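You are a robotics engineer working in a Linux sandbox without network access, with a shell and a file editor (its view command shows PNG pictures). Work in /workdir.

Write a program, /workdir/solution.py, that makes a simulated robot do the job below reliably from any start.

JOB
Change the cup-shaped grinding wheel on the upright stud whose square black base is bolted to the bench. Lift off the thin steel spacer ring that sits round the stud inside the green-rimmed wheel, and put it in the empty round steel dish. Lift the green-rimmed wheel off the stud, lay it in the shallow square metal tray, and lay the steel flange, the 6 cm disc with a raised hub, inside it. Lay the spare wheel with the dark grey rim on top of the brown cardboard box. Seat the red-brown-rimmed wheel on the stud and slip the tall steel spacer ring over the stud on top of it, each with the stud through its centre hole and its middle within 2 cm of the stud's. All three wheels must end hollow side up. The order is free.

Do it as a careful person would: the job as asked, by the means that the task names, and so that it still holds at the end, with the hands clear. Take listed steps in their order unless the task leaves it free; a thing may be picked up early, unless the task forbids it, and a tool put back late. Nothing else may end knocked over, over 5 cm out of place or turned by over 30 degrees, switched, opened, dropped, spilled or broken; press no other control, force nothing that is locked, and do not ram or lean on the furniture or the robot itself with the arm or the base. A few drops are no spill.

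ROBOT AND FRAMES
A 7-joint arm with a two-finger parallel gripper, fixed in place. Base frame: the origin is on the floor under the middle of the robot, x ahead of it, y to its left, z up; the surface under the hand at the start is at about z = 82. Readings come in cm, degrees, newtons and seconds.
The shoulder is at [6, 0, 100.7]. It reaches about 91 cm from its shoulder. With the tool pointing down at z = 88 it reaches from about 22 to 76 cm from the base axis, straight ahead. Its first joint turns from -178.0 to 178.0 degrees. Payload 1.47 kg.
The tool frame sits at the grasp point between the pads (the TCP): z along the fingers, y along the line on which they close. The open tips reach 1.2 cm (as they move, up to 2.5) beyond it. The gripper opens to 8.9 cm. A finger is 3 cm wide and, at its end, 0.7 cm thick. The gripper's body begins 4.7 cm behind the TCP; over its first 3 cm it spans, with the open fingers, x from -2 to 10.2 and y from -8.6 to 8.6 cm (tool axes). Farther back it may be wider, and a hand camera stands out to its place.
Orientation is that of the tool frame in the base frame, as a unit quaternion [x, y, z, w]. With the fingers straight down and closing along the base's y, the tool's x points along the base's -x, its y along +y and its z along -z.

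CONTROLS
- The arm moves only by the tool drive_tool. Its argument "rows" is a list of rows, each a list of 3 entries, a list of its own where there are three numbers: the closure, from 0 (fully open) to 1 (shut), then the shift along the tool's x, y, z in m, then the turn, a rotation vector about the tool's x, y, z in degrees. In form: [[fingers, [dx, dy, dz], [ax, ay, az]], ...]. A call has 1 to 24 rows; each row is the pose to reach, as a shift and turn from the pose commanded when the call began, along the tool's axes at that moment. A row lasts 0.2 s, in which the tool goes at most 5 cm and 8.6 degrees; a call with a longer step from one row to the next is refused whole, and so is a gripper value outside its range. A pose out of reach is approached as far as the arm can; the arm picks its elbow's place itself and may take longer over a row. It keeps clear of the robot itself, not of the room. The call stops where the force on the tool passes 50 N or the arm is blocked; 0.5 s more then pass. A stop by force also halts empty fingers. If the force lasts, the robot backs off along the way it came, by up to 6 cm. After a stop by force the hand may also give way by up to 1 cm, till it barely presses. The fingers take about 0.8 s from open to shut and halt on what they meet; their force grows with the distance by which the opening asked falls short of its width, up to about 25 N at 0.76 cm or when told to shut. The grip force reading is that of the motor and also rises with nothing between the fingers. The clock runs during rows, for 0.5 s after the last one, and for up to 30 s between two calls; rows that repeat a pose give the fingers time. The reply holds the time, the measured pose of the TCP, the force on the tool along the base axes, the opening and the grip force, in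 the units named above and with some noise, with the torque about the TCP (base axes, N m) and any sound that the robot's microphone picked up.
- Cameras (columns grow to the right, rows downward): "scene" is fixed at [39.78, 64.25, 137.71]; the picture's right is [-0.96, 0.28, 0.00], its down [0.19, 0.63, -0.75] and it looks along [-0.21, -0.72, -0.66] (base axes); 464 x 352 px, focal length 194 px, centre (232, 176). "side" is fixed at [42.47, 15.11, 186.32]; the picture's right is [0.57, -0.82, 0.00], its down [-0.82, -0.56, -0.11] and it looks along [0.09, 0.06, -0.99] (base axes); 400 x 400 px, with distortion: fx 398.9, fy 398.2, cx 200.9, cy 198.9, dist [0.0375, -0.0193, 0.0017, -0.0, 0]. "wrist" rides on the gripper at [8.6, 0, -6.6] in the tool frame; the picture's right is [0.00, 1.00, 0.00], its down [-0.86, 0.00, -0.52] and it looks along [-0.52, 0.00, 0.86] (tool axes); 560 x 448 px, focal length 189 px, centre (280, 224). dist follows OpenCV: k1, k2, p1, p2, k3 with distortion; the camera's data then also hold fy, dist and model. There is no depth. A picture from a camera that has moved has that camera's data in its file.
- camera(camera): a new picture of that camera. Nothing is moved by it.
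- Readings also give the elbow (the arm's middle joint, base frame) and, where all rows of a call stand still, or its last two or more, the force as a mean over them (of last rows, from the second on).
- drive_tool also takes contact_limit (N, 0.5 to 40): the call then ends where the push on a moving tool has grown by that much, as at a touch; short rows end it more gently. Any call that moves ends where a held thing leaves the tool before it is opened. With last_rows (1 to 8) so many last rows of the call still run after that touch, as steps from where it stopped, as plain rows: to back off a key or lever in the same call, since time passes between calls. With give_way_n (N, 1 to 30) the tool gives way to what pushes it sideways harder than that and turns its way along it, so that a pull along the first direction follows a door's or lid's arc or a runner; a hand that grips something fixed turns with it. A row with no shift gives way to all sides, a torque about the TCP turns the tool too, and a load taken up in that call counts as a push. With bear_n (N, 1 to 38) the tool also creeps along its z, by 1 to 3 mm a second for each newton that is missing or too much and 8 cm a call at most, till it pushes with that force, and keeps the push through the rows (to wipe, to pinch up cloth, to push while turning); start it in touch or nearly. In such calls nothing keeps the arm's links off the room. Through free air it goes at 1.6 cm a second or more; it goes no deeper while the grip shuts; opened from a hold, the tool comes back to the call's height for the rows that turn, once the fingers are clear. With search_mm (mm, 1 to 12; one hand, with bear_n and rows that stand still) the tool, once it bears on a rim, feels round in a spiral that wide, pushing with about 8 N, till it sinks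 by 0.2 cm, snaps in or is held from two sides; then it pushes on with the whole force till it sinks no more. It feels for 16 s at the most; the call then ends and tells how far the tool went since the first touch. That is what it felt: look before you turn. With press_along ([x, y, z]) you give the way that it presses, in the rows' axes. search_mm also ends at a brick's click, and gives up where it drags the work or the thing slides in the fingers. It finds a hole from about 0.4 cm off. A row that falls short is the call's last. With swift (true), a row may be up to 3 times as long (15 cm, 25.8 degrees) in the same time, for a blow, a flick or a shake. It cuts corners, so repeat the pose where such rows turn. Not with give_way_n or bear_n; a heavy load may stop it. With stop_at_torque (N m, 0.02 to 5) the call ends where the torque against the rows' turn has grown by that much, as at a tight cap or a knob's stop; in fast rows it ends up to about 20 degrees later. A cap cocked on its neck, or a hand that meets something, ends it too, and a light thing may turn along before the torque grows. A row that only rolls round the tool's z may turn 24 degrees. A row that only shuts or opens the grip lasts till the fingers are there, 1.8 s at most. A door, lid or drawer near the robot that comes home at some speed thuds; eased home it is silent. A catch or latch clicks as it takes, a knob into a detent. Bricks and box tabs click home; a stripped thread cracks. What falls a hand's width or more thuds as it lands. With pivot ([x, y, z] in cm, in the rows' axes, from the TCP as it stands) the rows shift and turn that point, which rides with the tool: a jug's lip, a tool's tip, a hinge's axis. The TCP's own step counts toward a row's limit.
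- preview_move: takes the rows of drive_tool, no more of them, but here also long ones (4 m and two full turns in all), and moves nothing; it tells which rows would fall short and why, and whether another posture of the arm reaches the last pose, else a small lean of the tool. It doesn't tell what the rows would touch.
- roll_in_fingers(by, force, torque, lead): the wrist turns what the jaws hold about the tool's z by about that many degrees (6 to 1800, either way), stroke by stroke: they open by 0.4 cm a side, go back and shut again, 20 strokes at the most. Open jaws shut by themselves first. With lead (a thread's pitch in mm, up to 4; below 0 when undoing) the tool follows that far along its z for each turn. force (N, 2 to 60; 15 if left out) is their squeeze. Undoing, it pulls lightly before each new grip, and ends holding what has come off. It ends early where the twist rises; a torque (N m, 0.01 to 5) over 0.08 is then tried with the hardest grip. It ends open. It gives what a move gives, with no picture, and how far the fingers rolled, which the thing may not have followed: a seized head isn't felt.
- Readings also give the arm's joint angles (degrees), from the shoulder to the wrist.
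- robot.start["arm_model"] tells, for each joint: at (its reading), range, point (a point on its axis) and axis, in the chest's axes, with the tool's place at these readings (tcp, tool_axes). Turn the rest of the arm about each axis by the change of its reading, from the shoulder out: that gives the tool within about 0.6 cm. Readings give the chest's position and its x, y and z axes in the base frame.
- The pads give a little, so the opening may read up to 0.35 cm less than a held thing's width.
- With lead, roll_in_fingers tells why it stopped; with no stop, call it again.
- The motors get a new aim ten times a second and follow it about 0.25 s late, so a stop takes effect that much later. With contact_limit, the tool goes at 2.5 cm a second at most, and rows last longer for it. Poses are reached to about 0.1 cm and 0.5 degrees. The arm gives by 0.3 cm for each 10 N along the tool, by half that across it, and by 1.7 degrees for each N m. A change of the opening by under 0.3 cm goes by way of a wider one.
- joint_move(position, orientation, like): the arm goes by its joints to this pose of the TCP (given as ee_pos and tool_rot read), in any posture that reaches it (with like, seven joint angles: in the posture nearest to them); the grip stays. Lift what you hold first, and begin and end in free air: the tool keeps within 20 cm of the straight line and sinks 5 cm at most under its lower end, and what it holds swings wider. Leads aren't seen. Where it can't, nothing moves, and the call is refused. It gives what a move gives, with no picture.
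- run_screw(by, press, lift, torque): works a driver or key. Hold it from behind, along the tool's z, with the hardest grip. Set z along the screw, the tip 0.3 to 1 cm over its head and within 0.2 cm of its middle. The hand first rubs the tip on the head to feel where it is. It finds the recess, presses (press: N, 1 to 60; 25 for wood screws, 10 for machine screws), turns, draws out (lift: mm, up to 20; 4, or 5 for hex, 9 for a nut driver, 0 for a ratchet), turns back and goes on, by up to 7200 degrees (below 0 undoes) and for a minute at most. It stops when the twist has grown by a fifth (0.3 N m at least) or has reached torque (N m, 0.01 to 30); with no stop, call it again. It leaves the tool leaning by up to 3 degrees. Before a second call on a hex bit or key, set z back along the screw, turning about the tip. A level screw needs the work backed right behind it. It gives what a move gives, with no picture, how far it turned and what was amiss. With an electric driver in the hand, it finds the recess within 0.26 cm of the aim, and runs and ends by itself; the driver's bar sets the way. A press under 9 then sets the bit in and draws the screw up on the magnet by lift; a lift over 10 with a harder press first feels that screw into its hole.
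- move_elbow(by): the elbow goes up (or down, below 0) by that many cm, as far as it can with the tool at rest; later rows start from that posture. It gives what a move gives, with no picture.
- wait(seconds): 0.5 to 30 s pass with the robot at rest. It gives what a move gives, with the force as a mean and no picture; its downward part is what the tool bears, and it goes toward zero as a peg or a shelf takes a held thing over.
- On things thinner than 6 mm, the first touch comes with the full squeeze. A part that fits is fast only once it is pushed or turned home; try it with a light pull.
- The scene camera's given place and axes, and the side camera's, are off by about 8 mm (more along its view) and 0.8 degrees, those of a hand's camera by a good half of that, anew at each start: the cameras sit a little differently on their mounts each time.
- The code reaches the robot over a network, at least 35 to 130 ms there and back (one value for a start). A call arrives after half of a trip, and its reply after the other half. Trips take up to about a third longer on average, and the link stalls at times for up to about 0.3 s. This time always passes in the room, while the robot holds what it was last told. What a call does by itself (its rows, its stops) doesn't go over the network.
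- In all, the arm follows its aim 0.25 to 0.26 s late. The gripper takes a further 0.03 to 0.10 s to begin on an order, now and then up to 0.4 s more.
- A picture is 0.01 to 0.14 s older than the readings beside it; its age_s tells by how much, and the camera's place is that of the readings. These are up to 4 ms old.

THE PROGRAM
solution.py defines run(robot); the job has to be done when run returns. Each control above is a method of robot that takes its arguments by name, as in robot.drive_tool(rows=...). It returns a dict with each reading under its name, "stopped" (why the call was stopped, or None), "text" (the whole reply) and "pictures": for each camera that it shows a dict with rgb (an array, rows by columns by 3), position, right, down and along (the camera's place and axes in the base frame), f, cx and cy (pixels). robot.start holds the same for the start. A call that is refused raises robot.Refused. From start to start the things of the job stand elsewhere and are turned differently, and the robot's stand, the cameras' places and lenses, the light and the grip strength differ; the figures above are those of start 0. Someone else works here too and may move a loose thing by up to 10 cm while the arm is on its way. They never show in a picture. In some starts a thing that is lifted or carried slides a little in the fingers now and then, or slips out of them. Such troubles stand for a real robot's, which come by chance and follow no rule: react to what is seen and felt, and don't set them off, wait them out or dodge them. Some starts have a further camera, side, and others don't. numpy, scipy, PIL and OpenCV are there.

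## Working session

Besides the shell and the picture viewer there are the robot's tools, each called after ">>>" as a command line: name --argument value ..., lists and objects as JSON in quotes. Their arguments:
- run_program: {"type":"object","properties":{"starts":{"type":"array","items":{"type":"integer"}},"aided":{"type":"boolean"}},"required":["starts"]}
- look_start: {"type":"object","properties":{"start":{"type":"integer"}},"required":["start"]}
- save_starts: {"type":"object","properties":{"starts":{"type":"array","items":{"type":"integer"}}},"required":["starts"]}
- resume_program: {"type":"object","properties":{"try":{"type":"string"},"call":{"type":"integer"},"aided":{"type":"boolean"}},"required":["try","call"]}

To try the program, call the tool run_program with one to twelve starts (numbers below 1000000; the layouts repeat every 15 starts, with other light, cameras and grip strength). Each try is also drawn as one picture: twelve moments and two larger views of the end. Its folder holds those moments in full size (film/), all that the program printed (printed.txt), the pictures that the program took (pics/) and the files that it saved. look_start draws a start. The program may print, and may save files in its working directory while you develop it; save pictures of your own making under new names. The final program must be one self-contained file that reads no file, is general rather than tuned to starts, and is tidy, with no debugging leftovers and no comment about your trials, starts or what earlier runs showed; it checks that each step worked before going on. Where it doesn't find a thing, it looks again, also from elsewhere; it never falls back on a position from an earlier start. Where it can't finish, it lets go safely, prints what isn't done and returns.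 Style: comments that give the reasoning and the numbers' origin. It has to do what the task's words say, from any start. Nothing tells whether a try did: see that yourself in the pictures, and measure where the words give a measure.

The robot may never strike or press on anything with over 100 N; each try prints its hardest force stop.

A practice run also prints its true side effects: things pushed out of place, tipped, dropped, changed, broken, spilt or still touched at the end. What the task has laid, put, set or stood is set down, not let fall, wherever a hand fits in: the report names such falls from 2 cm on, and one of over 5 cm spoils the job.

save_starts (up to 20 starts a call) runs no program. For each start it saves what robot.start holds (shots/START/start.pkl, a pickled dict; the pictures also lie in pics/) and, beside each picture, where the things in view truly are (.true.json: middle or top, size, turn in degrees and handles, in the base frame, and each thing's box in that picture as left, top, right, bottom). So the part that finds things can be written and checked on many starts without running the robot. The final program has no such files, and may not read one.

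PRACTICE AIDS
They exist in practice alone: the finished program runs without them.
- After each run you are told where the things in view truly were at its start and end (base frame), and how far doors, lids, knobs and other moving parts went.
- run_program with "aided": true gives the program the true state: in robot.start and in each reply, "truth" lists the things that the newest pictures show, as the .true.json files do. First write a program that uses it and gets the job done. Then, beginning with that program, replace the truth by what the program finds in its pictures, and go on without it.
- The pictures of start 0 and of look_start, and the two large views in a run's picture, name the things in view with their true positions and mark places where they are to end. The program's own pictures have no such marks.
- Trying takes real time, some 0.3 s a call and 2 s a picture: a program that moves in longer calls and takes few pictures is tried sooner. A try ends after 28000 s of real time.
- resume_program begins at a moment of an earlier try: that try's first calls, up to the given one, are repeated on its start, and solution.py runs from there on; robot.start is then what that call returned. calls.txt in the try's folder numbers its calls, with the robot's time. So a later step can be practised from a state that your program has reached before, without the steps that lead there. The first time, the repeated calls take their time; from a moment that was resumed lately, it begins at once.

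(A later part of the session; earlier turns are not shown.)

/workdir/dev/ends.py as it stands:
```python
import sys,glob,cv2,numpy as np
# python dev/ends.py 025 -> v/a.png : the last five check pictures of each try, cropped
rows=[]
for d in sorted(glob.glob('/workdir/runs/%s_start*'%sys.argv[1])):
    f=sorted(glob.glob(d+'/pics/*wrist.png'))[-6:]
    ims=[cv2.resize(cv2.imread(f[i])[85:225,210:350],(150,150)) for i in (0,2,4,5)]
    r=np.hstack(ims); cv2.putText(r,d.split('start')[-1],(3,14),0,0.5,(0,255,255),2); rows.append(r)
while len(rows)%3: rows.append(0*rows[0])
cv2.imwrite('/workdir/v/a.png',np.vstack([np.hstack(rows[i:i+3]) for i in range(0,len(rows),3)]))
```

View /workdir/v/a.png

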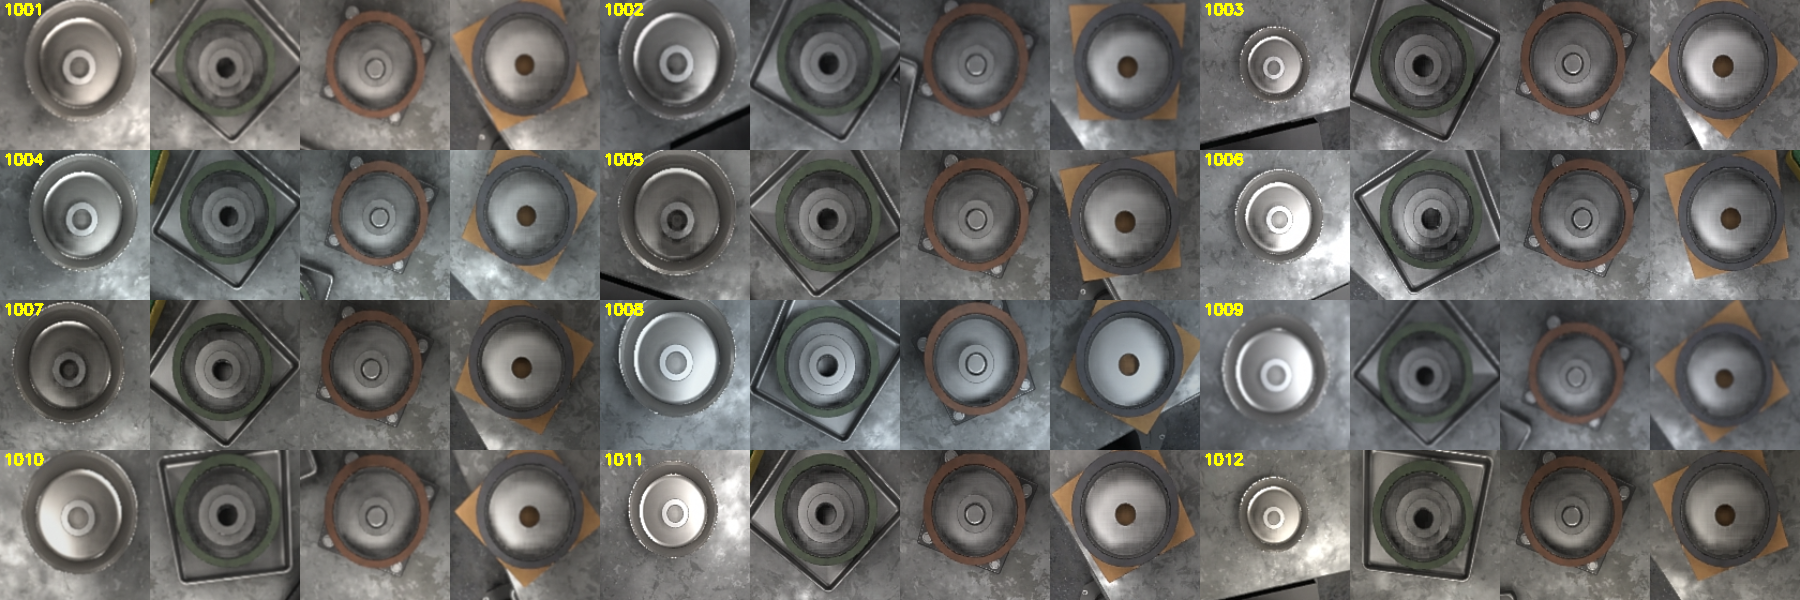

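>>> run_program --starts '[1013,1014,1015,20403,20409,77777,123456,314159,500008,654321,900009,999999]'

```text
start 1013: the program ran to its end; ended at 403 s after 242 calls; force stops 0; side effects: none; picture: runs/026_start1013/film.png
truly, at the start (base frame, cm): spacer ring middle [71.0, 25.0, 87.3], turned -90.0 degrees; steel parts dish middle [27.7, -1.6, 84.1], turned 170.0 degrees; cup wheel middle [71.0, 25.0, 87.6], turned -90.0 degrees; weighing tray middle [53.3, 29.8, 82.9], turned 66.0 degrees; wheel flange middle [52.8, 9.2, 82.8], turned 110.0 degrees; cup wheel middle [24.1, 14.3, 83.6], turned 86.0 degrees; wheel box middle [35.3, 31.4, 84.2], turned 47.0 degrees; cup wheel middle [51.2, -2.3, 83.6], turned -174.0 degrees; mounting stud seat top [71.0, 25.0, 86.0], turned -90.0 degrees; spacer ring middle [49.7, 17.2, 83.0], turned 94.0 degrees
truly, at the end (base frame, cm): spacer ring middle [27.7, -1.8, 83.8], turned -25.0 degrees; steel parts dish middle [27.7, -1.6, 84.1], turned 170.0 degrees; cup wheel middle [53.4, 30.1, 84.0], turned -65.0 degrees; weighing tray middle [53.3, 29.8, 82.9], turned 66.0 degrees; wheel flange middle [53.3, 30.2, 84.1], turned 131.0 degrees; cup wheel middle [35.1, 31.3, 88.1], turned 79.0 degrees; wheel box middle [35.3, 31.4, 84.2], turned 47.0 degrees; cup wheel middle [71.0, 25.0, 87.6], turned -179.0 degrees; mounting stud seat top [71.0, 25.0, 86.0], turned -90.0 degrees; spacer ring middle [71.0, 25.0, 87.9], turned 110.0 degrees; left bench drawer middle [37.3, 31.0, 70.9], slid to 0.0 (shut 0.0, open 36.0); sponge middle [51.2, 52.0, 83.6]; felt dauber middle [35.0, 63.0, 86.2], turned -90.0 degrees
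truly, parts that move: left bench drawer slides from 0 (shut) to 360 (open) mm: 0 at the start, 0 to 0 on the way, 0 at the end; near grinder main switch turns from 0 (shut) to 90 (open) degrees: 0 at the start, 0 to 0 on the way, 0 at the end; near grinder start button slides from 0 (shut) to 4 (open) mm: -0 at the start, -0 to -0 on the way, -0 at the end; near grinder stop button slides from 0 (shut) to 4 (open) mm: -0 at the start, -0 to -0 on the way, -0 at the end
All six parts were seen in their places.

start 1014: the program ran to its end; ended at 397 s after 251 calls; force stops 0; side effects: none; picture: runs/026_start1014/film.png
truly, at the start (base frame, cm): spacer ring middle [76.0, 0.0, 87.3], turned -90.0 degrees; steel parts dish middle [43.9, -26.0, 84.1], turned 103.0 degrees; cup wheel middle [76.0, 0.0, 87.6], turned -90.0 degrees; weighing tray middle [68.3, 13.7, 82.9], turned 4.0 degrees; wheel flange middle [61.3, -3.1, 82.8], turned 1.0 degrees; cup wheel middle [46.9, 1.7, 83.6], turned 145.0 degrees; wheel box middle [40.4, 18.6, 84.2], turned -17.0 degrees; cup wheel middle [64.9, -31.2, 83.6], turned 105.0 degrees; mounting stud seat top [76.0, 0.0, 86.0], turned -90.0 degrees; spacer ring middle [84.7, 13.4, 83.0], turned -126.0 degrees; felt dauber middle [40.0, 38.0, 86.2], turned -90.0 degrees; degreaser bottle trigger middle [40.0, 50.9, 100.0], turned to -0.0 degrees (shut 0.0, open 20.0); degreaser bottle middle [40.0, 47.8, 93.2], turned -90.0 degrees; sponge middle [64.5, 27.0, 83.6]; left bench drawer middle [42.3, 6.0, 70.9], slid to 0.0 (shut 0.0, open 36.0)
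truly, at the end (base frame, cm): spacer ring middle [43.8, -25.9, 83.8], turned -125.0 degrees; steel parts dish middle [43.9, -26.0, 84.1], turned 103.0 degrees; cup wheel middle [68.5, 13.5, 84.0], turned -76.0 degrees; weighing tray middle [68.3, 13.7, 82.9], turned 4.0 degrees; wheel flange middle [68.4, 13.4, 84.1], turned 7.0 degrees; cup wheel middle [40.4, 18.7, 88.1], turned 173.0 degrees; wheel box middle [40.4, 18.6, 84.2], turned -17.0 degrees; cup wheel middle [76.0, 0.0, 87.6], turned 147.0 degrees; mounting stud seat top [76.0, 0.0, 86.0], turned -90.0 degrees; spacer ring middle [76.0, 0.0, 87.9], turned -135.0 degrees; felt dauber middle [40.0, 38.0, 86.2], turned -90.0 degrees; left bench drawer middle [42.3, 6.0, 70.9], slid to 0.0 (shut 0.0, open 36.0); degreaser bottle middle [40.0, 47.8, 93.2], turned -90.0 degrees; sponge middle [64.5, 27.0, 83.6]
truly, parts that move: degreaser bottle trigger turns from 0 (shut) to 20 (open) degrees: -0 at the start, -0 to -0 on the way, -0 at the end; left bench drawer slides from 0 (shut) to 360 (open) mm: 0 at the start, 0 to 0 on the way, 0 at the end; near grinder main switch turns from 0 (shut) to 90 (open) degrees: 0 at the start, 0 to 0 on the way, 0 at the end; near grinder start button slides from 0 (shut) to 4 (open) mm: -0 at the start, -0 to -0 on the way, -0 at the end; near grinder lamp switch turns from 0 (shut) to 60 (open) degrees: 0 at the start, 0 to 0 on the way, 0 at the end
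flange: it isn't to be seen where it was
All six parts were seen in their places.

start 1015: the program ran to its end; ended at 402 s after 245 calls; force stops 0; side effects: none; picture: runs/026_start1015/film.png
truly, at the start (base frame, cm): spacer ring middle [71.0, 25.0, 87.3], turned -90.0 degrees; steel parts dish middle [45.0, -0.8, 84.1], turned 180.0 degrees; cup wheel middle [71.0, 25.0, 87.6], turned -90.0 degrees; weighing tray middle [58.8, 39.0, 82.9], turned -90.0 degrees; wheel flange middle [26.2, 20.8, 82.8], turned 106.0 degrees; cup wheel middle [25.7, 41.6, 83.6], turned 21.0 degrees; wheel box middle [43.5, 49.9, 84.2], turned -24.0 degrees; cup wheel middle [60.0, -10.1, 83.6], turned 15.0 degrees; mounting stud seat top [71.0, 25.0, 86.0], turned -90.0 degrees; spacer ring middle [47.1, 29.8, 83.0], turned -98.0 degrees; left bench drawer middle [37.3, 31.0, 70.9], slid to 0.0 (shut 0.0, open 36.0)
truly, at the end (base frame, cm): spacer ring middle [45.0, -0.7, 83.8], turned -112.0 degrees; steel parts dish middle [45.0, -0.8, 84.1], turned 180.0 degrees; cup wheel middle [59.0, 38.9, 84.0], turned -92.0 degrees; weighing tray middle [58.8, 39.0, 82.9], turned -90.0 degrees; wheel flange middle [59.1, 38.9, 84.1], turned 97.0 degrees; cup wheel middle [43.5, 49.8, 88.1], turned 9.0 degrees; wheel box middle [43.5, 49.9, 84.2], turned -24.0 degrees; cup wheel middle [71.0, 25.0, 87.6], turned 75.0 degrees; mounting stud seat top [71.0, 25.0, 86.0], turned -90.0 degrees; spacer ring middle [71.0, 25.0, 87.9], turned -113.0 degrees; felt dauber middle [35.0, 63.0, 86.2], turned -90.0 degrees; sponge middle [57.3, 52.0, 83.6]; degreaser bottle middle [35.0, 72.8, 93.2], turned -90.0 degrees; left bench drawer middle [37.3, 31.0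, 70.9], slid to 0.0 (shut 0.0, open 36.0); oil pad tin middle [71.8, 52.0, 83.5], turned -90.0 degrees; measuring jug middle [71.8, 68.0, 89.2], turned 110.0 degrees
truly, parts that move: left bench drawer slides from 0 (shut) to 360 (open) mm: 0 at the start, 0 to 0 on the way, 0 at the end; near grinder main switch turns from 0 (shut) to 90 (open) degrees: 0 at the start, 0 to 0 on the way, 0 at the end; near grinder start button slides from 0 (shut) to 4 (open) mm: -0 at the start, -0 to -0 on the way, -0 at the end; near grinder stop button slides from 0 (shut) to 4 (open) mm: -0 at the start, -0 to -0 on the way, -0 at the end; near grinder lamp switch turns from 0 (shut) to 60 (open) degrees: 0 at the start, 0 to 0 on the way, 0 at the end; near grinder emergency stop slides from 0 (shut) to 7 (open) mm: 0 at the start, 0 to 0 on the way, 0 at the end
All six parts were seen in their places.

start 20403: the program ran to its end; ended at 393 s after 254 calls; force stops 0; side effects: none; picture: runs/026_start20403/film.png
truly, at the start (base frame, cm): spacer ring middle [74.9, 25.5, 87.3], turned -45.0 degrees; steel parts dish middle [77.4, -17.2, 84.1], turned -103.0 degrees; cup wheel middle [74.9, 25.5, 87.6], turned -45.0 degrees; weighing tray middle [53.6, 20.4, 82.9], turned 84.0 degrees; wheel flange middle [64.6, 10.7, 82.8], turned -166.0 degrees; cup wheel middle [52.6, -12.0, 83.6], turned -167.0 degrees; wheel box middle [32.2, 7.1, 84.2], turned 166.0 degrees; cup wheel middle [77.0, 5.8, 83.6], turned -120.0 degrees; mounting stud seat top [74.9, 25.5, 86.0], turned -45.0 degrees; spacer ring middle [65.2, 40.2, 83.0], turned -44.0 degrees; felt dauber middle [22.6, 26.9, 86.2], turned -45.0 degrees; left bench drawer middle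 [46.8, 5.9, 70.9], slid to 0.0 (shut 0.0, open 36.0); sponge middle [46.2, 34.9, 83.6]; degreaser bottle middle [15.6, 33.8, 93.2], turned -45.0 degrees
truly, at the end (base frame, cm): spacer ring middle [77.3, -17.0, 83.8], turned -79.0 degrees; steel parts dish middle [77.4, -17.2, 84.1], turned -103.0 degrees; cup wheel middle [53.7, 20.2, 84.0], turned -88.0 degrees; weighing tray middle [53.6, 20.4, 82.9], turned 84.0 degrees; wheel flange middle [53.6, 20.1, 84.1], turned -145.0 degrees; cup wheel middle [32.2, 7.2, 88.1], turned -137.0 degrees; wheel box middle [32.2, 7.1, 84.2], turned 166.0 degrees; cup wheel middle [75.0, 25.5, 87.6], turned -73.0 degrees; mounting stud seat top [74.9, 25.5, 86.0], turned -45.0 degrees; spacer ring middle [74.9, 25.5, 87.9], turned -41.0 degrees; felt dauber middle [22.6, 26.9, 86.2], turned -45.0 degrees; degreaser bottle middle [15.6, 33.8, 93.2], turned -45.0 degrees; left bench drawer middle [46.8, 5.9, 70.9], slid to 0.0 (shut 0.0, open 36.0); sponge middle [46.2, 34.9, 83.6]
truly, parts that move: left bench drawer slides from 0 (shut) to 360 (open) mm: 0 at the start, 0 to 0 on the way, 0 at the end; near grinder main switch turns from 0 (shut) to 90 (open) degrees: 0 at the start, 0 to 0 on the way, 0 at the end
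flange: it isn't to be seen where it was
All six parts were seen in their places.

start 20409: the program ran to its end; ended at 435 s after 273 calls; force stops 0; side effects: none; picture: runs/026_start20409/film.png
truly, at the start (base frame, cm): spacer ring middle [76.0, 0.0, 87.3], turned -90.0 degrees; steel parts dish middle [43.9, -26.0, 84.1], turned 103.0 degrees; cup wheel middle [76.0, 0.0, 87.6], turned -90.0 degrees; weighing tray middle [68.3, 13.7, 82.9], turned 4.0 degrees; wheel flange middle [61.3, -3.1, 82.8], turned 1.0 degrees; cup wheel middle [46.9, 1.7, 83.6], turned 145.0 degrees; wheel box middle [40.4, 18.6, 84.2], turned -17.0 degrees; cup wheel middle [64.9, -31.2, 83.6], turned 105.0 degrees; mounting stud seat top [76.0, 0.0, 86.0], turned -90.0 degrees; spacer ring middle [84.7, 13.4, 83.0], turned -126.0 degrees; felt dauber middle [40.0, 38.0, 86.2], turned -90.0 degrees
truly, at the end (base frame, cm): spacer ring middle [43.7, -25.9, 83.8], turned -130.0 degrees; steel parts dish middle [43.9, -26.0, 84.1], turned 103.0 degrees; cup wheel middle [68.3, 13.4, 84.0], turned -91.0 degrees; weighing tray middle [68.3, 13.7, 82.9], turned 4.0 degrees; wheel flange middle [68.3, 13.4, 84.1], turned 17.0 degrees; cup wheel middle [40.5, 18.7, 88.1], turned 169.0 degrees; wheel box middle [40.4, 18.6, 84.2], turned -17.0 degrees; cup wheel middle [76.0, 0.0, 87.6], turned 145.0 degrees; mounting stud seat top [76.0, 0.0, 86.0], turned -90.0 degrees; spacer ring middle [76.0, 0.0, 87.9], turned -135.0 degrees; felt dauber middle [40.0, 38.0, 86.2], turned -90.0 degrees; left bench drawer middle [42.3, 6.0, 70.9], slid to 0.0 (shut 0.0, open 36.0); degreaser bottle middle [40.0, 47.8, 93.2], turned -90.0 degrees; degreaser bottle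 trigger middle [40.0, 50.9, 100.0], turned to -0.0 degrees (shut 0.0, open 20.0); sponge middle [64.5, 27.0, 83.6]
truly, parts that move: degreaser bottle trigger turns from 0 (shut) to 20 (open) degrees: -0 at the start, -0 to -0 on the way, -0 at the end; left bench drawer slides from 0 (shut) to 360 (open) mm: 0 at the start, 0 to 0 on the way, 0 at the end
red-brown-rimmed wheel: it slipped out of the fingers
grey-rimmed wheel: it isn't to be seen where it was
All six parts were seen in their places.

start 77777: the program ran to its end; ended at 369 s after 240 calls; force stops 0; side effects: none; picture: runs/026_start77777/film.png
truly, at the start (base frame, cm): spacer ring middle [71.0, 25.0, 87.3], turned -90.0 degrees; steel parts dish middle [43.2, 14.6, 84.1], turned 93.0 degrees; cup wheel middle [71.0, 25.0, 87.6], turned -90.0 degrees; weighing tray middle [55.0, 41.6, 82.9], turned -90.0 degrees; wheel flange middle [53.3, 26.6, 82.8], turned 113.0 degrees; cup wheel middle [24.9, 21.0, 83.6], turned -19.0 degrees; wheel box middle [30.0, 50.5, 84.2], turned 36.0 degrees; cup wheel middle [63.9, -1.3, 83.6], turned -92.0 degrees; mounting stud seat top [71.0, 25.0, 86.0], turned -90.0 degrees; spacer ring middle [68.7, 36.8, 83.0], turned 98.0 degrees
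truly, at the end (base frame, cm): spacer ring middle [43.1, 14.6, 83.8], turned -89.0 degrees; steel parts dish middle [43.2, 14.6, 84.1], turned 93.0 degrees; cup wheel middle [55.2, 41.5, 84.0], turned -103.0 degrees; weighing tray middle [55.0, 41.6, 82.9], turned -90.0 degrees; wheel flange middle [55.2, 41.5, 84.1], turned 123.0 degrees; cup wheel middle [30.0, 50.5, 88.1], turned -3.0 degrees; wheel box middle [30.0, 50.5, 84.2], turned 36.0 degrees; cup wheel middle [71.0, 25.0, 87.6], turned -39.0 degrees; mounting stud seat top [71.0, 25.0, 86.0], turned -90.0 degrees; spacer ring middle [71.0, 25.0, 87.9], turned 100.0 degrees; felt dauber middle [35.0, 63.0, 86.2], turned -90.0 degrees; degreaser bottle middle [35.0, 72.8, 93.2], turned -90.0 degrees; degreaser bottle trigger middle [35.0, 75.9, 100.0], turned to -0.0 degrees (shut 0.0, open 20.0); sponge middle [53.5, 54.6, 83.6]; left bench drawer middle [37.3, 31.0, 70.9], slid to 0.0 (shut 0.0, open 36.0)
truly, parts that move: degreaser bottle trigger turns from 0 (shut) to 20 (open) degrees: -0 at the start, -0 to -0 on the way, -0 at the end; left bench drawer slides from 0 (shut) to 360 (open) mm: 0 at the start, 0 to 0 on the way, 0 at the end; near grinder main switch turns from 0 (shut) to 90 (open) degrees: 0 at the start, 0 to 0 on the way, 0 at the end; near grinder lamp switch turns from 0 (shut) to 60 (open) degrees: 0 at the start, 0 to 0 on the way, 0 at the end; near grinder emergency stop slides from 0 (shut) to 7 (open) mm: 0 at the start, 0 to 0 on the way, 0 at the end
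All six parts were seen in their places.

start 123456: the program ran to its end; ended at 369 s after 232 calls; force stops 0; side effects: none; picture: runs/026_start123456/film.png
truly, at the start (base frame, cm): spacer ring middle [71.0, 25.0, 87.3], turned -90.0 degrees; steel parts dish middle [34.0, -13.9, 84.1], turned -22.0 degrees; cup wheel middle [71.0, 25.0, 87.6], turned -90.0 degrees; weighing tray middle [50.9, 39.0, 82.9], turned -90.0 degrees; wheel flange middle [46.0, 14.0, 82.8], turned -100.0 degrees; cup wheel middle [31.1, 26.1, 83.6], turned 180.0 degrees; wheel box middle [27.8, 42.7, 84.2], turned 3.0 degrees; cup wheel middle [57.2, 20.1, 83.6], turned -96.0 degrees; mounting stud seat top [71.0, 25.0, 86.0], turned -90.0 degrees; spacer ring middle [61.0, 30.8, 83.0], turned 76.0 degrees; setting block middle [63.9, -18.0, 83.2], turned -86.0 degrees; knurled flange nut middle [68.9, -1.0, 84.4], turned -90.0 degrees; bolt middle [46.4, -42.5, 82.9], turned -95.0 degrees
truly, at the end (base frame, cm): spacer ring middle [33.9, -13.9, 83.8], turned -121.0 degrees; steel parts dish middle [34.0, -13.9, 84.1], turned -22.0 degrees; cup wheel middle [51.1, 38.8, 84.0], turned -101.0 degrees; weighing tray middle [50.9, 39.0, 82.9], turned -90.0 degrees; wheel flange middle [51.2, 38.8, 84.1], turned -79.0 degrees; cup wheel middle [27.8, 42.7, 88.1], turned -162.0 degrees; wheel box middle [27.8, 42.7, 84.2], turned 3.0 degrees; cup wheel middle [71.0, 25.0, 87.6], turned -67.0 degrees; mounting stud seat top [71.0, 25.0, 86.0], turned -90.0 degrees; spacer ring middle [71.1, 25.0, 87.9], turned 112.0 degrees; felt dauber middle [35.0, 63.0, 86.2], turned -90.0 degrees; left bench drawer middle [37.3, 31.0, 70.9], slid to 0.0 (shut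 0.0, open 36.0); sponge middle [49.4, 52.0, 83.6]; degreaser bottle middle [35.0, 72.8, 93.2], turned -90.0 degrees
truly, parts that move: left bench drawer slides from 0 (shut) to 360 (open) mm: 0 at the start, 0 to 0 on the way, 0 at the end; near grinder main switch turns from 0 (shut) to 90 (open) degrees: 0 at the start, 0 to 0 on the way, 0 at the end; near grinder lamp switch turns from 0 (shut) to 60 (open) degrees: 0 at the start, 0 to 0 on the way, 0 at the end; near grinder emergency stop slides from 0 (shut) to 7 (open) mm: 0 at the start, 0 to 0 on the way, 0 at the end
All six parts were seen in their places.

start 314159: the program ran to its end; ended at 395 s after 262 calls; force stops 0; side effects: none; picture: runs/026_start314159/film.png
truly, at the start (base frame, cm): spacer ring middle [71.0, 25.0, 87.3], turned -90.0 degrees; steel parts dish middle [52.0, -13.6, 84.1], turned -16.0 degrees; cup wheel middle [71.0, 25.0, 87.6], turned -90.0 degrees; weighing tray middle [55.0, 34.7, 82.9], turned -90.0 degrees; wheel flange middle [35.6, 3.1, 82.8], turned 4.0 degrees; cup wheel middle [39.9, 20.1, 83.6], turned 34.0 degrees; wheel box middle [33.8, 35.9, 84.2], turned 113.0 degrees; cup wheel middle [47.3, 3.7, 83.6], turned 43.0 degrees; mounting stud seat top [71.0, 25.0, 86.0], turned -90.0 degrees; spacer ring middle [72.1, 4.1, 83.0], turned 120.0 degrees; setting block middle [68.0, -22.3, 83.2], turned -86.0 degrees; bolt middle [50.5, -46.8, 82.9], turned -95.0 degrees; knurled flange nut middle [73.0, -5.3, 84.4], turned -90.0 degrees; wire brush middle [65.0, -36.3, 84.0], turned -15.0 degrees; bolt middle [53.7, -47.6, 82.9], turned -87.0 degrees; bolt middle [56.9, -48.4, 82.9], turned -79.0 degrees
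truly, at the end (base frame, cm): spacer ring middle [52.0, -13.5, 83.8], turned -121.0 degrees; steel parts dish middle [52.0, -13.6, 84.1], turned -16.0 degrees; cup wheel middle [54.8, 34.8, 84.0], turned -33.0 degrees; weighing tray middle [55.0, 34.7, 82.9], turned -90.0 degrees; wheel flange middle [54.7, 34.7, 84.1], turned 34.0 degrees; cup wheel middle [33.7, 35.9, 88.1], turned 55.0 degrees; wheel box middle [33.8, 35.9, 84.2], turned 113.0 degrees; cup wheel middle [71.0, 25.0, 87.6], turned 30.0 degrees; mounting stud seat top [71.0, 25.0, 86.0], turned -90.0 degrees; spacer ring middle [71.0, 25.0, 87.9], turned 153.0 degrees; left bench drawer middle [37.3, 31.0, 70.9], slid to 0.0 (shut 0.0, open 36.0); sponge middle [53.5, 47.7, 83.6]; felt dauber middle [35.0, 63.0, 86.2], turned -90.0 degrees; degreaser bottle middle [35.0, 72.8, 93.2], turned -90.0 degrees
truly, parts that move: degreaser bottle trigger turns from 0 (shut) to 20 (open) degrees: -0 at the start, -0 to -0 on the way, -0 at the end; near grinder main switch turns from 0 (shut) to 90 (open) degrees: 0 at the start, 0 to 0 on the way, 0 at the end; near grinder lamp switch turns from 0 (shut) to 60 (open) degrees: 0 at the start, 0 to 0 on the way, 0 at the end; near grinder start button slides from 0 (shut) to 4 (open) mm: -0 at the start, -0 to -0 on the way, -0 at the end; near grinder emergency stop slides from 0 (shut) to 7 (open) mm: 0 at the start, 0 to 0 on the way, 0 at the end; left bench drawer slides from 0 (shut) to 360 (open) mm: 0 at the start, 0 to 0 on the way, 0 at the end
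thin ring: it slipped out of the fingers
All six parts were seen in their places.

start 500008: the program ran to its end; ended at 490 s after 297 calls; force stops 0; side effects: none; picture: runs/026_start500008/film.png
truly, at the start (base frame, cm): spacer ring middle [71.0, 25.0, 87.3], turned -90.0 degrees; steel parts dish middle [30.0, -6.1, 84.1], turned -19.0 degrees; cup wheel middle [71.0, 25.0, 87.6], turned -90.0 degrees; weighing tray middle [51.5, 36.6, 82.9], turned -77.0 degrees; wheel flange middle [57.8, 18.9, 82.8], turned -174.0 degrees; cup wheel middle [29.5, 10.9, 83.6], turned -48.0 degrees; wheel box middle [27.8, 48.5, 84.2], turned 24.0 degrees; cup wheel middle [52.4, -3.6, 83.6], turned -121.0 degrees; mounting stud seat top [71.0, 25.0, 86.0], turned -90.0 degrees; spacer ring middle [47.2, 9.0, 83.0], turned -49.0 degrees; knurled flange nut middle [65.6, -1.0, 84.4], turned -90.0 degrees; setting block middle [60.6, -18.0, 83.2], turned -86.0 degrees
truly, at the end (base frame, cm): spacer ring middle [29.9, -5.9, 83.8], turned -155.0 degrees; steel parts dish middle [30.0, -6.1, 84.1], turned -19.0 degrees; cup wheel middle [51.8, 36.3, 84.0], turned -102.0 degrees; weighing tray middle [51.5, 36.6, 82.9], turned -77.0 degrees; wheel flange middle [51.8, 36.2, 84.1], turned -156.0 degrees; cup wheel middle [27.7, 48.6, 88.1], turned -6.0 degrees; wheel box middle [27.8, 48.5, 84.2], turned 24.0 degrees; cup wheel middle [71.0, 25.0, 87.6], turned -67.0 degrees; mounting stud seat top [71.0, 25.0, 86.0], turned -90.0 degrees; spacer ring middle [71.0, 25.0, 87.9], turned -41.0 degrees; felt dauber middle [35.0, 63.0, 86.2], turned -90.0 degrees; sponge middle [46.1, 52.0, 83.6]; degreaser bottle middle [35.0, 72.8, 93.2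], turned -90.0 degrees; left bench drawer middle [37.3, 31.0, 70.9], slid to 0.0 (shut 0.0, open 36.0); oil pad tin middle [60.6, 52.0, 83.5], turned -90.0 degrees
truly, parts that move: near grinder main switch turns from 0 (shut) to 90 (open) degrees: 0 at the start, 0 to 0 on the way, 0 at the end; near grinder lamp switch turns from 0 (shut) to 60 (open) degrees: 0 at the start, 0 to 0 on the way, 0 at the end; left bench drawer slides from 0 (shut) to 360 (open) mm: 0 at the start, 0 to 0 on the way, 0 at the end; near grinder emergency stop slides from 0 (shut) to 7 (open) mm: 0 at the start, 0 to 0 on the way, 0 at the end
grey-rimmed wheel: it isn't to be seen where it was
All six parts were seen in their places.

start 654321: the program ran to its end; ended at 399 s after 255 calls; force stops 0; side effects: none; picture: runs/026_start654321/film.png
truly, at the start (base frame, cm): spacer ring middle [71.0, 25.0, 87.3], turned -90.0 degrees; steel parts dish middle [34.0, -13.9, 84.1], turned -22.0 degrees; cup wheel middle [71.0, 25.0, 87.6], turned -90.0 degrees; weighing tray middle [50.9, 39.0, 82.9], turned -90.0 degrees; wheel flange middle [46.0, 14.0, 82.8], turned -100.0 degrees; cup wheel middle [31.1, 26.1, 83.6], turned 180.0 degrees; wheel box middle [27.8, 42.7, 84.2], turned 3.0 degrees; cup wheel middle [57.2, 20.1, 83.6], turned -96.0 degrees; mounting stud seat top [71.0, 25.0, 86.0], turned -90.0 degrees; spacer ring middle [61.0, 30.8, 83.0], turned 76.0 degrees; setting block middle [63.9, -18.0, 83.2], turned -86.0 degrees; knurled flange nut middle [68.9, -1.0, 84.4], turned -90.0 degrees
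truly, at the end (base frame, cm): spacer ring middle [33.8, -13.9, 83.8], turned -122.0 degrees; steel parts dish middle [34.0, -13.9, 84.1], turned -22.0 degrees; cup wheel middle [50.7, 39.2, 84.0], turned -51.0 degrees; weighing tray middle [50.9, 39.0, 82.9], turned -90.0 degrees; wheel flange middle [50.8, 39.3, 84.1], turned -78.0 degrees; cup wheel middle [27.8, 42.7, 88.1], turned -164.0 degrees; wheel box middle [27.8, 42.7, 84.2], turned 3.0 degrees; cup wheel middle [71.0, 25.0, 87.6], turned -135.0 degrees; mounting stud seat top [71.0, 25.0, 86.0], turned -90.0 degrees; spacer ring middle [71.0, 25.0, 87.9], turned 95.0 degrees; felt dauber middle [35.0, 63.0, 86.2], turned -90.0 degrees; left bench drawer middle [37.3, 31.0, 70.9], slid to 0.0 (shut 0.0, open 36.0); sponge middle [49.4, 52.0, 83.6]; degreaser bottle middle [35.0, 72.8, 93.2], turned -90.0 degrees
truly, parts that move: left bench drawer slides from 0 (shut) to 360 (open) mm: 0 at the start, 0 to 0 on the way, 0 at the end; near grinder main switch turns from 0 (shut) to 90 (open) degrees: 0 at the start, 0 to 0 on the way, 0 at the end; near grinder lamp switch turns from 0 (shut) to 60 (open) degrees: 0 at the start, 0 to 0 on the way, 0 at the end; near grinder emergency stop slides from 0 (shut) to 7 (open) mm: 0 at the start, 0 to 0 on the way, 0 at the end
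green-rimmed wheel: it slipped out of the fingers
All six parts were seen in their places.

start 900009: the program ran to its end; ended at 350 s after 228 calls; force stops 0; side effects: none; picture: runs/026_start900009/film.png
truly, at the start (base frame, cm): spacer ring middle [76.0, 0.0, 87.3], turned -90.0 degrees; steel parts dish middle [43.9, -26.0, 84.1], turned 103.0 degrees; cup wheel middle [76.0, 0.0, 87.6], turned -90.0 degrees; weighing tray middle [68.3, 13.7, 82.9], turned 4.0 degrees; wheel flange middle [61.3, -3.1, 82.8], turned 1.0 degrees; cup wheel middle [46.9, 1.7, 83.6], turned 145.0 degrees; wheel box middle [40.4, 18.6, 84.2], turned -17.0 degrees; cup wheel middle [64.9, -31.2, 83.6], turned 105.0 degrees; mounting stud seat top [76.0, 0.0, 86.0], turned -90.0 degrees; spacer ring middle [84.7, 13.4, 83.0], turned -126.0 degrees; felt dauber middle [40.0, 38.0, 86.2], turned -90.0 degrees; degreaser bottle trigger middle [40.0, 50.9, 100.0], turned to -0.0 degrees (shut 0.0, open 20.0); degreaser bottle middle [40.0, 47.8, 93.2], turned -90.0 degrees; left bench drawer middle [42.3, 6.0, 70.9], slid to 0.0 (shut 0.0, open 36.0); sponge middle [64.5, 27.0, 83.6]
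truly, at the end (base frame, cm): spacer ring middle [43.8, -26.0, 83.8], turned -125.0 degrees; steel parts dish middle [43.9, -26.0, 84.1], turned 103.0 degrees; cup wheel middle [68.4, 13.5, 84.0], turned -92.0 degrees; weighing tray middle [68.3, 13.7, 82.9], turned 4.0 degrees; wheel flange middle [68.5, 13.5, 84.1], turned 17.0 degrees; cup wheel middle [40.4, 18.7, 88.1], turned 173.0 degrees; wheel box middle [40.4, 18.6, 84.2], turned -17.0 degrees; cup wheel middle [76.0, 0.0, 87.6], turned 133.0 degrees; mounting stud seat top [76.0, 0.0, 86.0], turned -90.0 degrees; spacer ring middle [76.0, 0.0, 87.9], turned -135.0 degrees; felt dauber middle [40.0, 38.0, 86.2], turned -90.0 degrees; left bench drawer middle [42.3, 6.0, 70.9], slid to 0.0 (shut 0.0, open 36.0); degreaser bottle middle [40.0, 47.8, 93.2], turned -90.0 degrees; degreaser bottle trigger middle [40.0, 50.9, 100.0], turned to -0.0 degrees (shut 0.0, open 20.0); sponge middle [64.5, 27.0, 83.6]
truly, parts that move: degreaser bottle trigger turns from 0 (shut) to 20 (open) degrees: -0 at the start, -0 to -0 on the way, -0 at the end; left bench drawer slides from 0 (shut) to 360 (open) mm: 0 at the start, 0 to 0 on the way, 0 at the end; near grinder main switch turns from 0 (shut) to 90 (open) degrees: 0 at the start, 0 to 0 on the way, 0 at the end; near grinder lamp switch turns from 0 (shut) to 60 (open) degrees: 0 at the start, 0 to 0 on the way, 0 at the end
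All six parts were seen in their places.

start 999999: the program ran to its end; ended at 360 s after 227 calls; force stops 0; side effects: none; picture: runs/026_start999999/film.png
truly, at the start (base frame, cm): spacer ring middle [76.0, 0.0, 87.3], turned -90.0 degrees; steel parts dish middle [43.9, -26.0, 84.1], turned 103.0 degrees; cup wheel middle [76.0, 0.0, 87.6], turned -90.0 degrees; weighing tray middle [68.3, 13.7, 82.9], turned 4.0 degrees; wheel flange middle [61.3, -3.1, 82.8], turned 1.0 degrees; cup wheel middle [46.9, 1.7, 83.6], turned 145.0 degrees; wheel box middle [40.4, 18.6, 84.2], turned -17.0 degrees; cup wheel middle [64.9, -31.2, 83.6], turned 105.0 degrees; mounting stud seat top [76.0, 0.0, 86.0], turned -90.0 degrees; spacer ring middle [84.7, 13.4, 83.0], turned -126.0 degrees
truly, at the end (base frame, cm): spacer ring middle [43.8, -25.8, 83.8], turned -125.0 degrees; steel parts dish middle [43.9, -26.0, 84.1], turned 103.0 degrees; cup wheel middle [68.4, 13.4, 84.0], turned -92.0 degrees; weighing tray middle [68.3, 13.7, 82.9], turned 4.0 degrees; wheel flange middle [68.4, 13.5, 84.1], turned 17.0 degrees; cup wheel middle [40.4, 18.6, 88.1], turned 173.0 degrees; wheel box middle [40.4, 18.6, 84.2], turned -17.0 degrees; cup wheel middle [76.0, 0.0, 87.6], turned 133.0 degrees; mounting stud seat top [76.0, 0.0, 86.0], turned -90.0 degrees; spacer ring middle [76.0, 0.0, 87.9], turned -120.0 degrees; felt dauber middle [40.0, 38.0, 86.2], turned -90.0 degrees; left bench drawer middle [42.3, 6.0, 70.9], slid to 0.0 (shut 0.0, open 36.0); degreaser bottle middle [40.0, 47.8, 93.2], turned -90.0 degrees; sponge middle [64.5, 27.0, 83.6]
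truly, parts that move: degreaser bottle trigger turns from 0 (shut) to 20 (open) degrees: -0 at the start, -0 to -0 on the way, -0 at the end; left bench drawer slides from 0 (shut) to 360 (open) mm: 0 at the start, 0 to 0 on the way, 0 at the end; near grinder main switch turns from 0 (shut) to 90 (open) degrees: 0 at the start, 0 to 0 on the way, 0 at the end; near grinder start button slides from 0 (shut) to 4 (open) mm: -0 at the start, -0 to -0 on the way, -0 at the end; near grinder stop button slides from 0 (shut) to 4 (open) mm: -0 at the start, -0 to -0 on the way, -0 at the end
All six parts were seen in their places.
```

```bash
cd /workdir && md5sum solution.py && wc -l solution.py && python dev/ends.py 026 && ls -la v/a.png
```

```text
9a217ec21951cbb20d850e475d323e00  solution.py
1340 solution.py
-rw-r--r-- 1 agent agent 1816516 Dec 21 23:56 v/a.png
```

View /workdir/v/a.png

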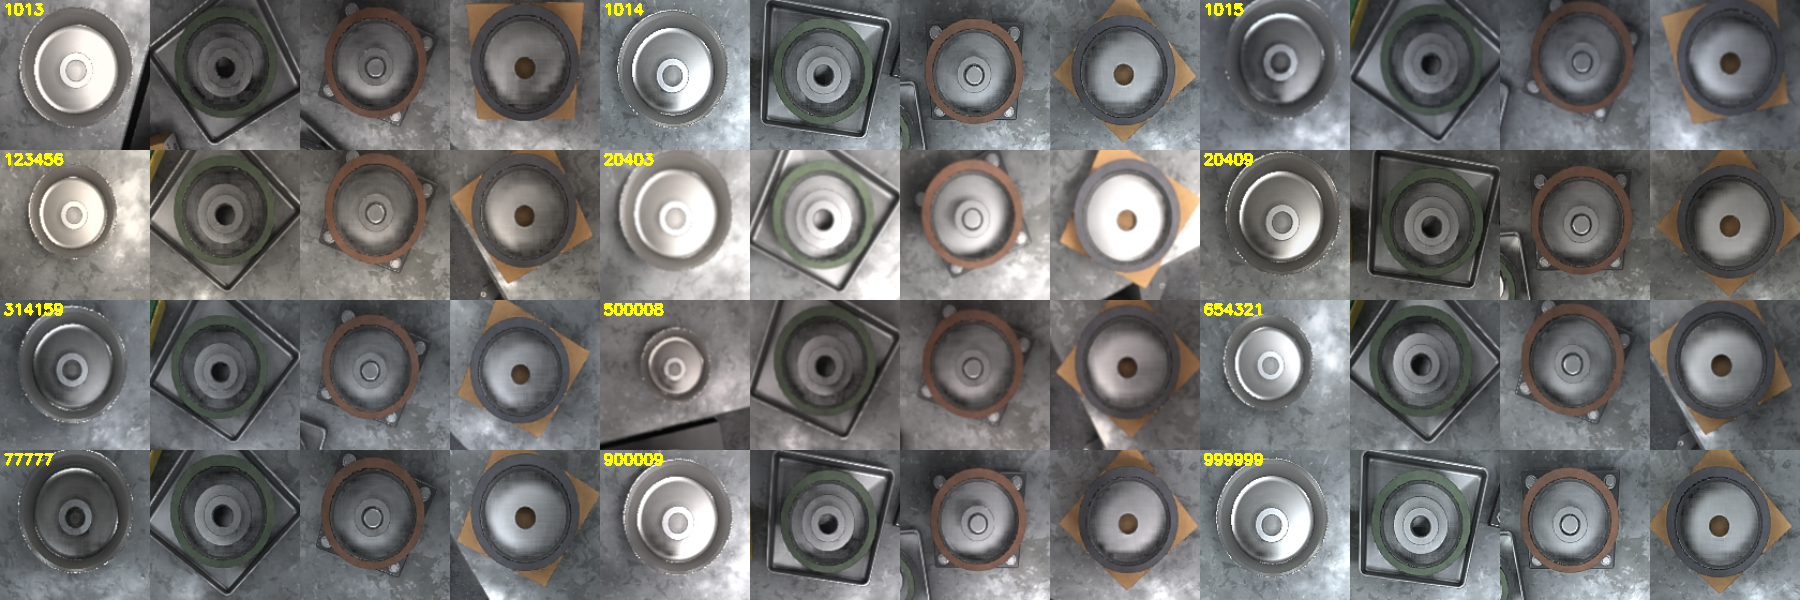

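```bash
cd /workdir && cat dev/ends.py && ls && ls -d */ && ls dev
```

```text
import sys,glob,cv2,numpy as np
# python dev/ends.py 025 -> v/a.png : the last five check pictures of each try, cropped
rows=[]
for d in sorted(glob.glob('/workdir/runs/%s_start*'%sys.argv[1])):
    f=sorted(glob.glob(d+'/pics/*wrist.png'))[-6:]
    ims=[cv2.resize(cv2.imread(f[i])[85:225,210:350],(150,150)) for i in (0,2,4,5)]
    r=np.hstack(ims); cv2.putText(r,d.split('start')[-1],(3,14),0,0.5,(0,255,255),2); rows.append(r)
while len(rows)%3: rows.append(0*rows[0])
cv2.imwrite('/workdir/v/a.png',np.vstack([np.hstack(rows[i:i+3]) for i in range(0,len(rows),3)]))
c.py
dev
pics
runs
shots
solution.py
src
start0
summ.py
v
dev/
pics/
runs/
shots/
src/
start0/
v/
aided.py
blk.py
brief.py
build.sh
c1.py
c2.py
c3.py
cache.py
cal.py
carve.py
data.py
ed.py
edge1.py
edge2.py
edge3.py
edge4.py
edge5.py
edge6.py
edge7.py
edge8.py
edgetest.py
ends.py
ev.py
geo.py
hits.py
layouts.pkl
lib0.py
mont.py
pic.py
quiet.py
replay.py
show.sh
t1.py
t10.py
t2.py
t3.py
t4.py
t5.py
t6.py
t6b.py
t7.py
t8.py
t9.py
t_cal.py
tall.py
wrap.py
```

```bash
cd /workdir && for d in runs/025_start* runs/026_start*; do echo "== $d: $(cat $d/printed.txt | tr '\n' '|' | cut -c1-420)"; done; ls runs/026_start1013*
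```

```text
== runs/025_start1001: All six parts were seen in their places.|
== runs/025_start1002: All six parts were seen in their places.|
== runs/025_start1003: red-brown-rimmed wheel: it slipped out of the fingers|All six parts were seen in their places.|
== runs/025_start1004: All six parts were seen in their places.|
== runs/025_start1005: flange: it isn't to be seen where it was|tall ring: it slipped out of the fingers|All six parts were seen in their places.|
== runs/025_start1006: All six parts were seen in their places.|
== runs/025_start1007: All six parts were seen in their places.|
== runs/025_start1008: red-brown-rimmed wheel: it slipped out of the fingers|All six parts were seen in their places.|
== runs/025_start1009: All six parts were seen in their places.|
== runs/025_start1010: red-brown-rimmed wheel: it isn't to be seen where it was|All six parts were seen in their places.|
== runs/025_start1011: tall ring: it slipped out of the fingers|All six parts were seen in their places.|
== runs/025_start1012: grey-rimmed wheel: it isn't to be seen where it was|All six parts were seen in their places.|
== runs/026_start1013: All six parts were seen in their places.|
== runs/026_start1014: flange: it isn't to be seen where it was|All six parts were seen in their places.|
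== runs/026_start1015: All six parts were seen in their places.|
== runs/026_start123456: All six parts were seen in their places.|
== runs/026_start20403: flange: it isn't to be seen where it was|All six parts were seen in their places.|
== runs/026_start20409: red-brown-rimmed wheel: it slipped out of the fingers|grey-rimmed wheel: it isn't to be seen where it was|All six parts were seen in their places.|
== runs/026_start314159: thin ring: it slipped out of the fingers|All six parts were seen in their places.|
== runs/026_start500008: grey-rimmed wheel: it isn't to be seen where it was|All six parts were seen in their places.|
== runs/026_start654321: green-rimmed wheel: it slipped out of the fingers|All six parts were seen in their places.|
== runs/026_start77777: All six parts were seen in their places.|
== runs/026_start900009: All six parts were seen in their places.|
== runs/026_start999999: All six parts were seen in their places.|
calls.txt
film
film.png
pics
printed.txt
solution.py
```

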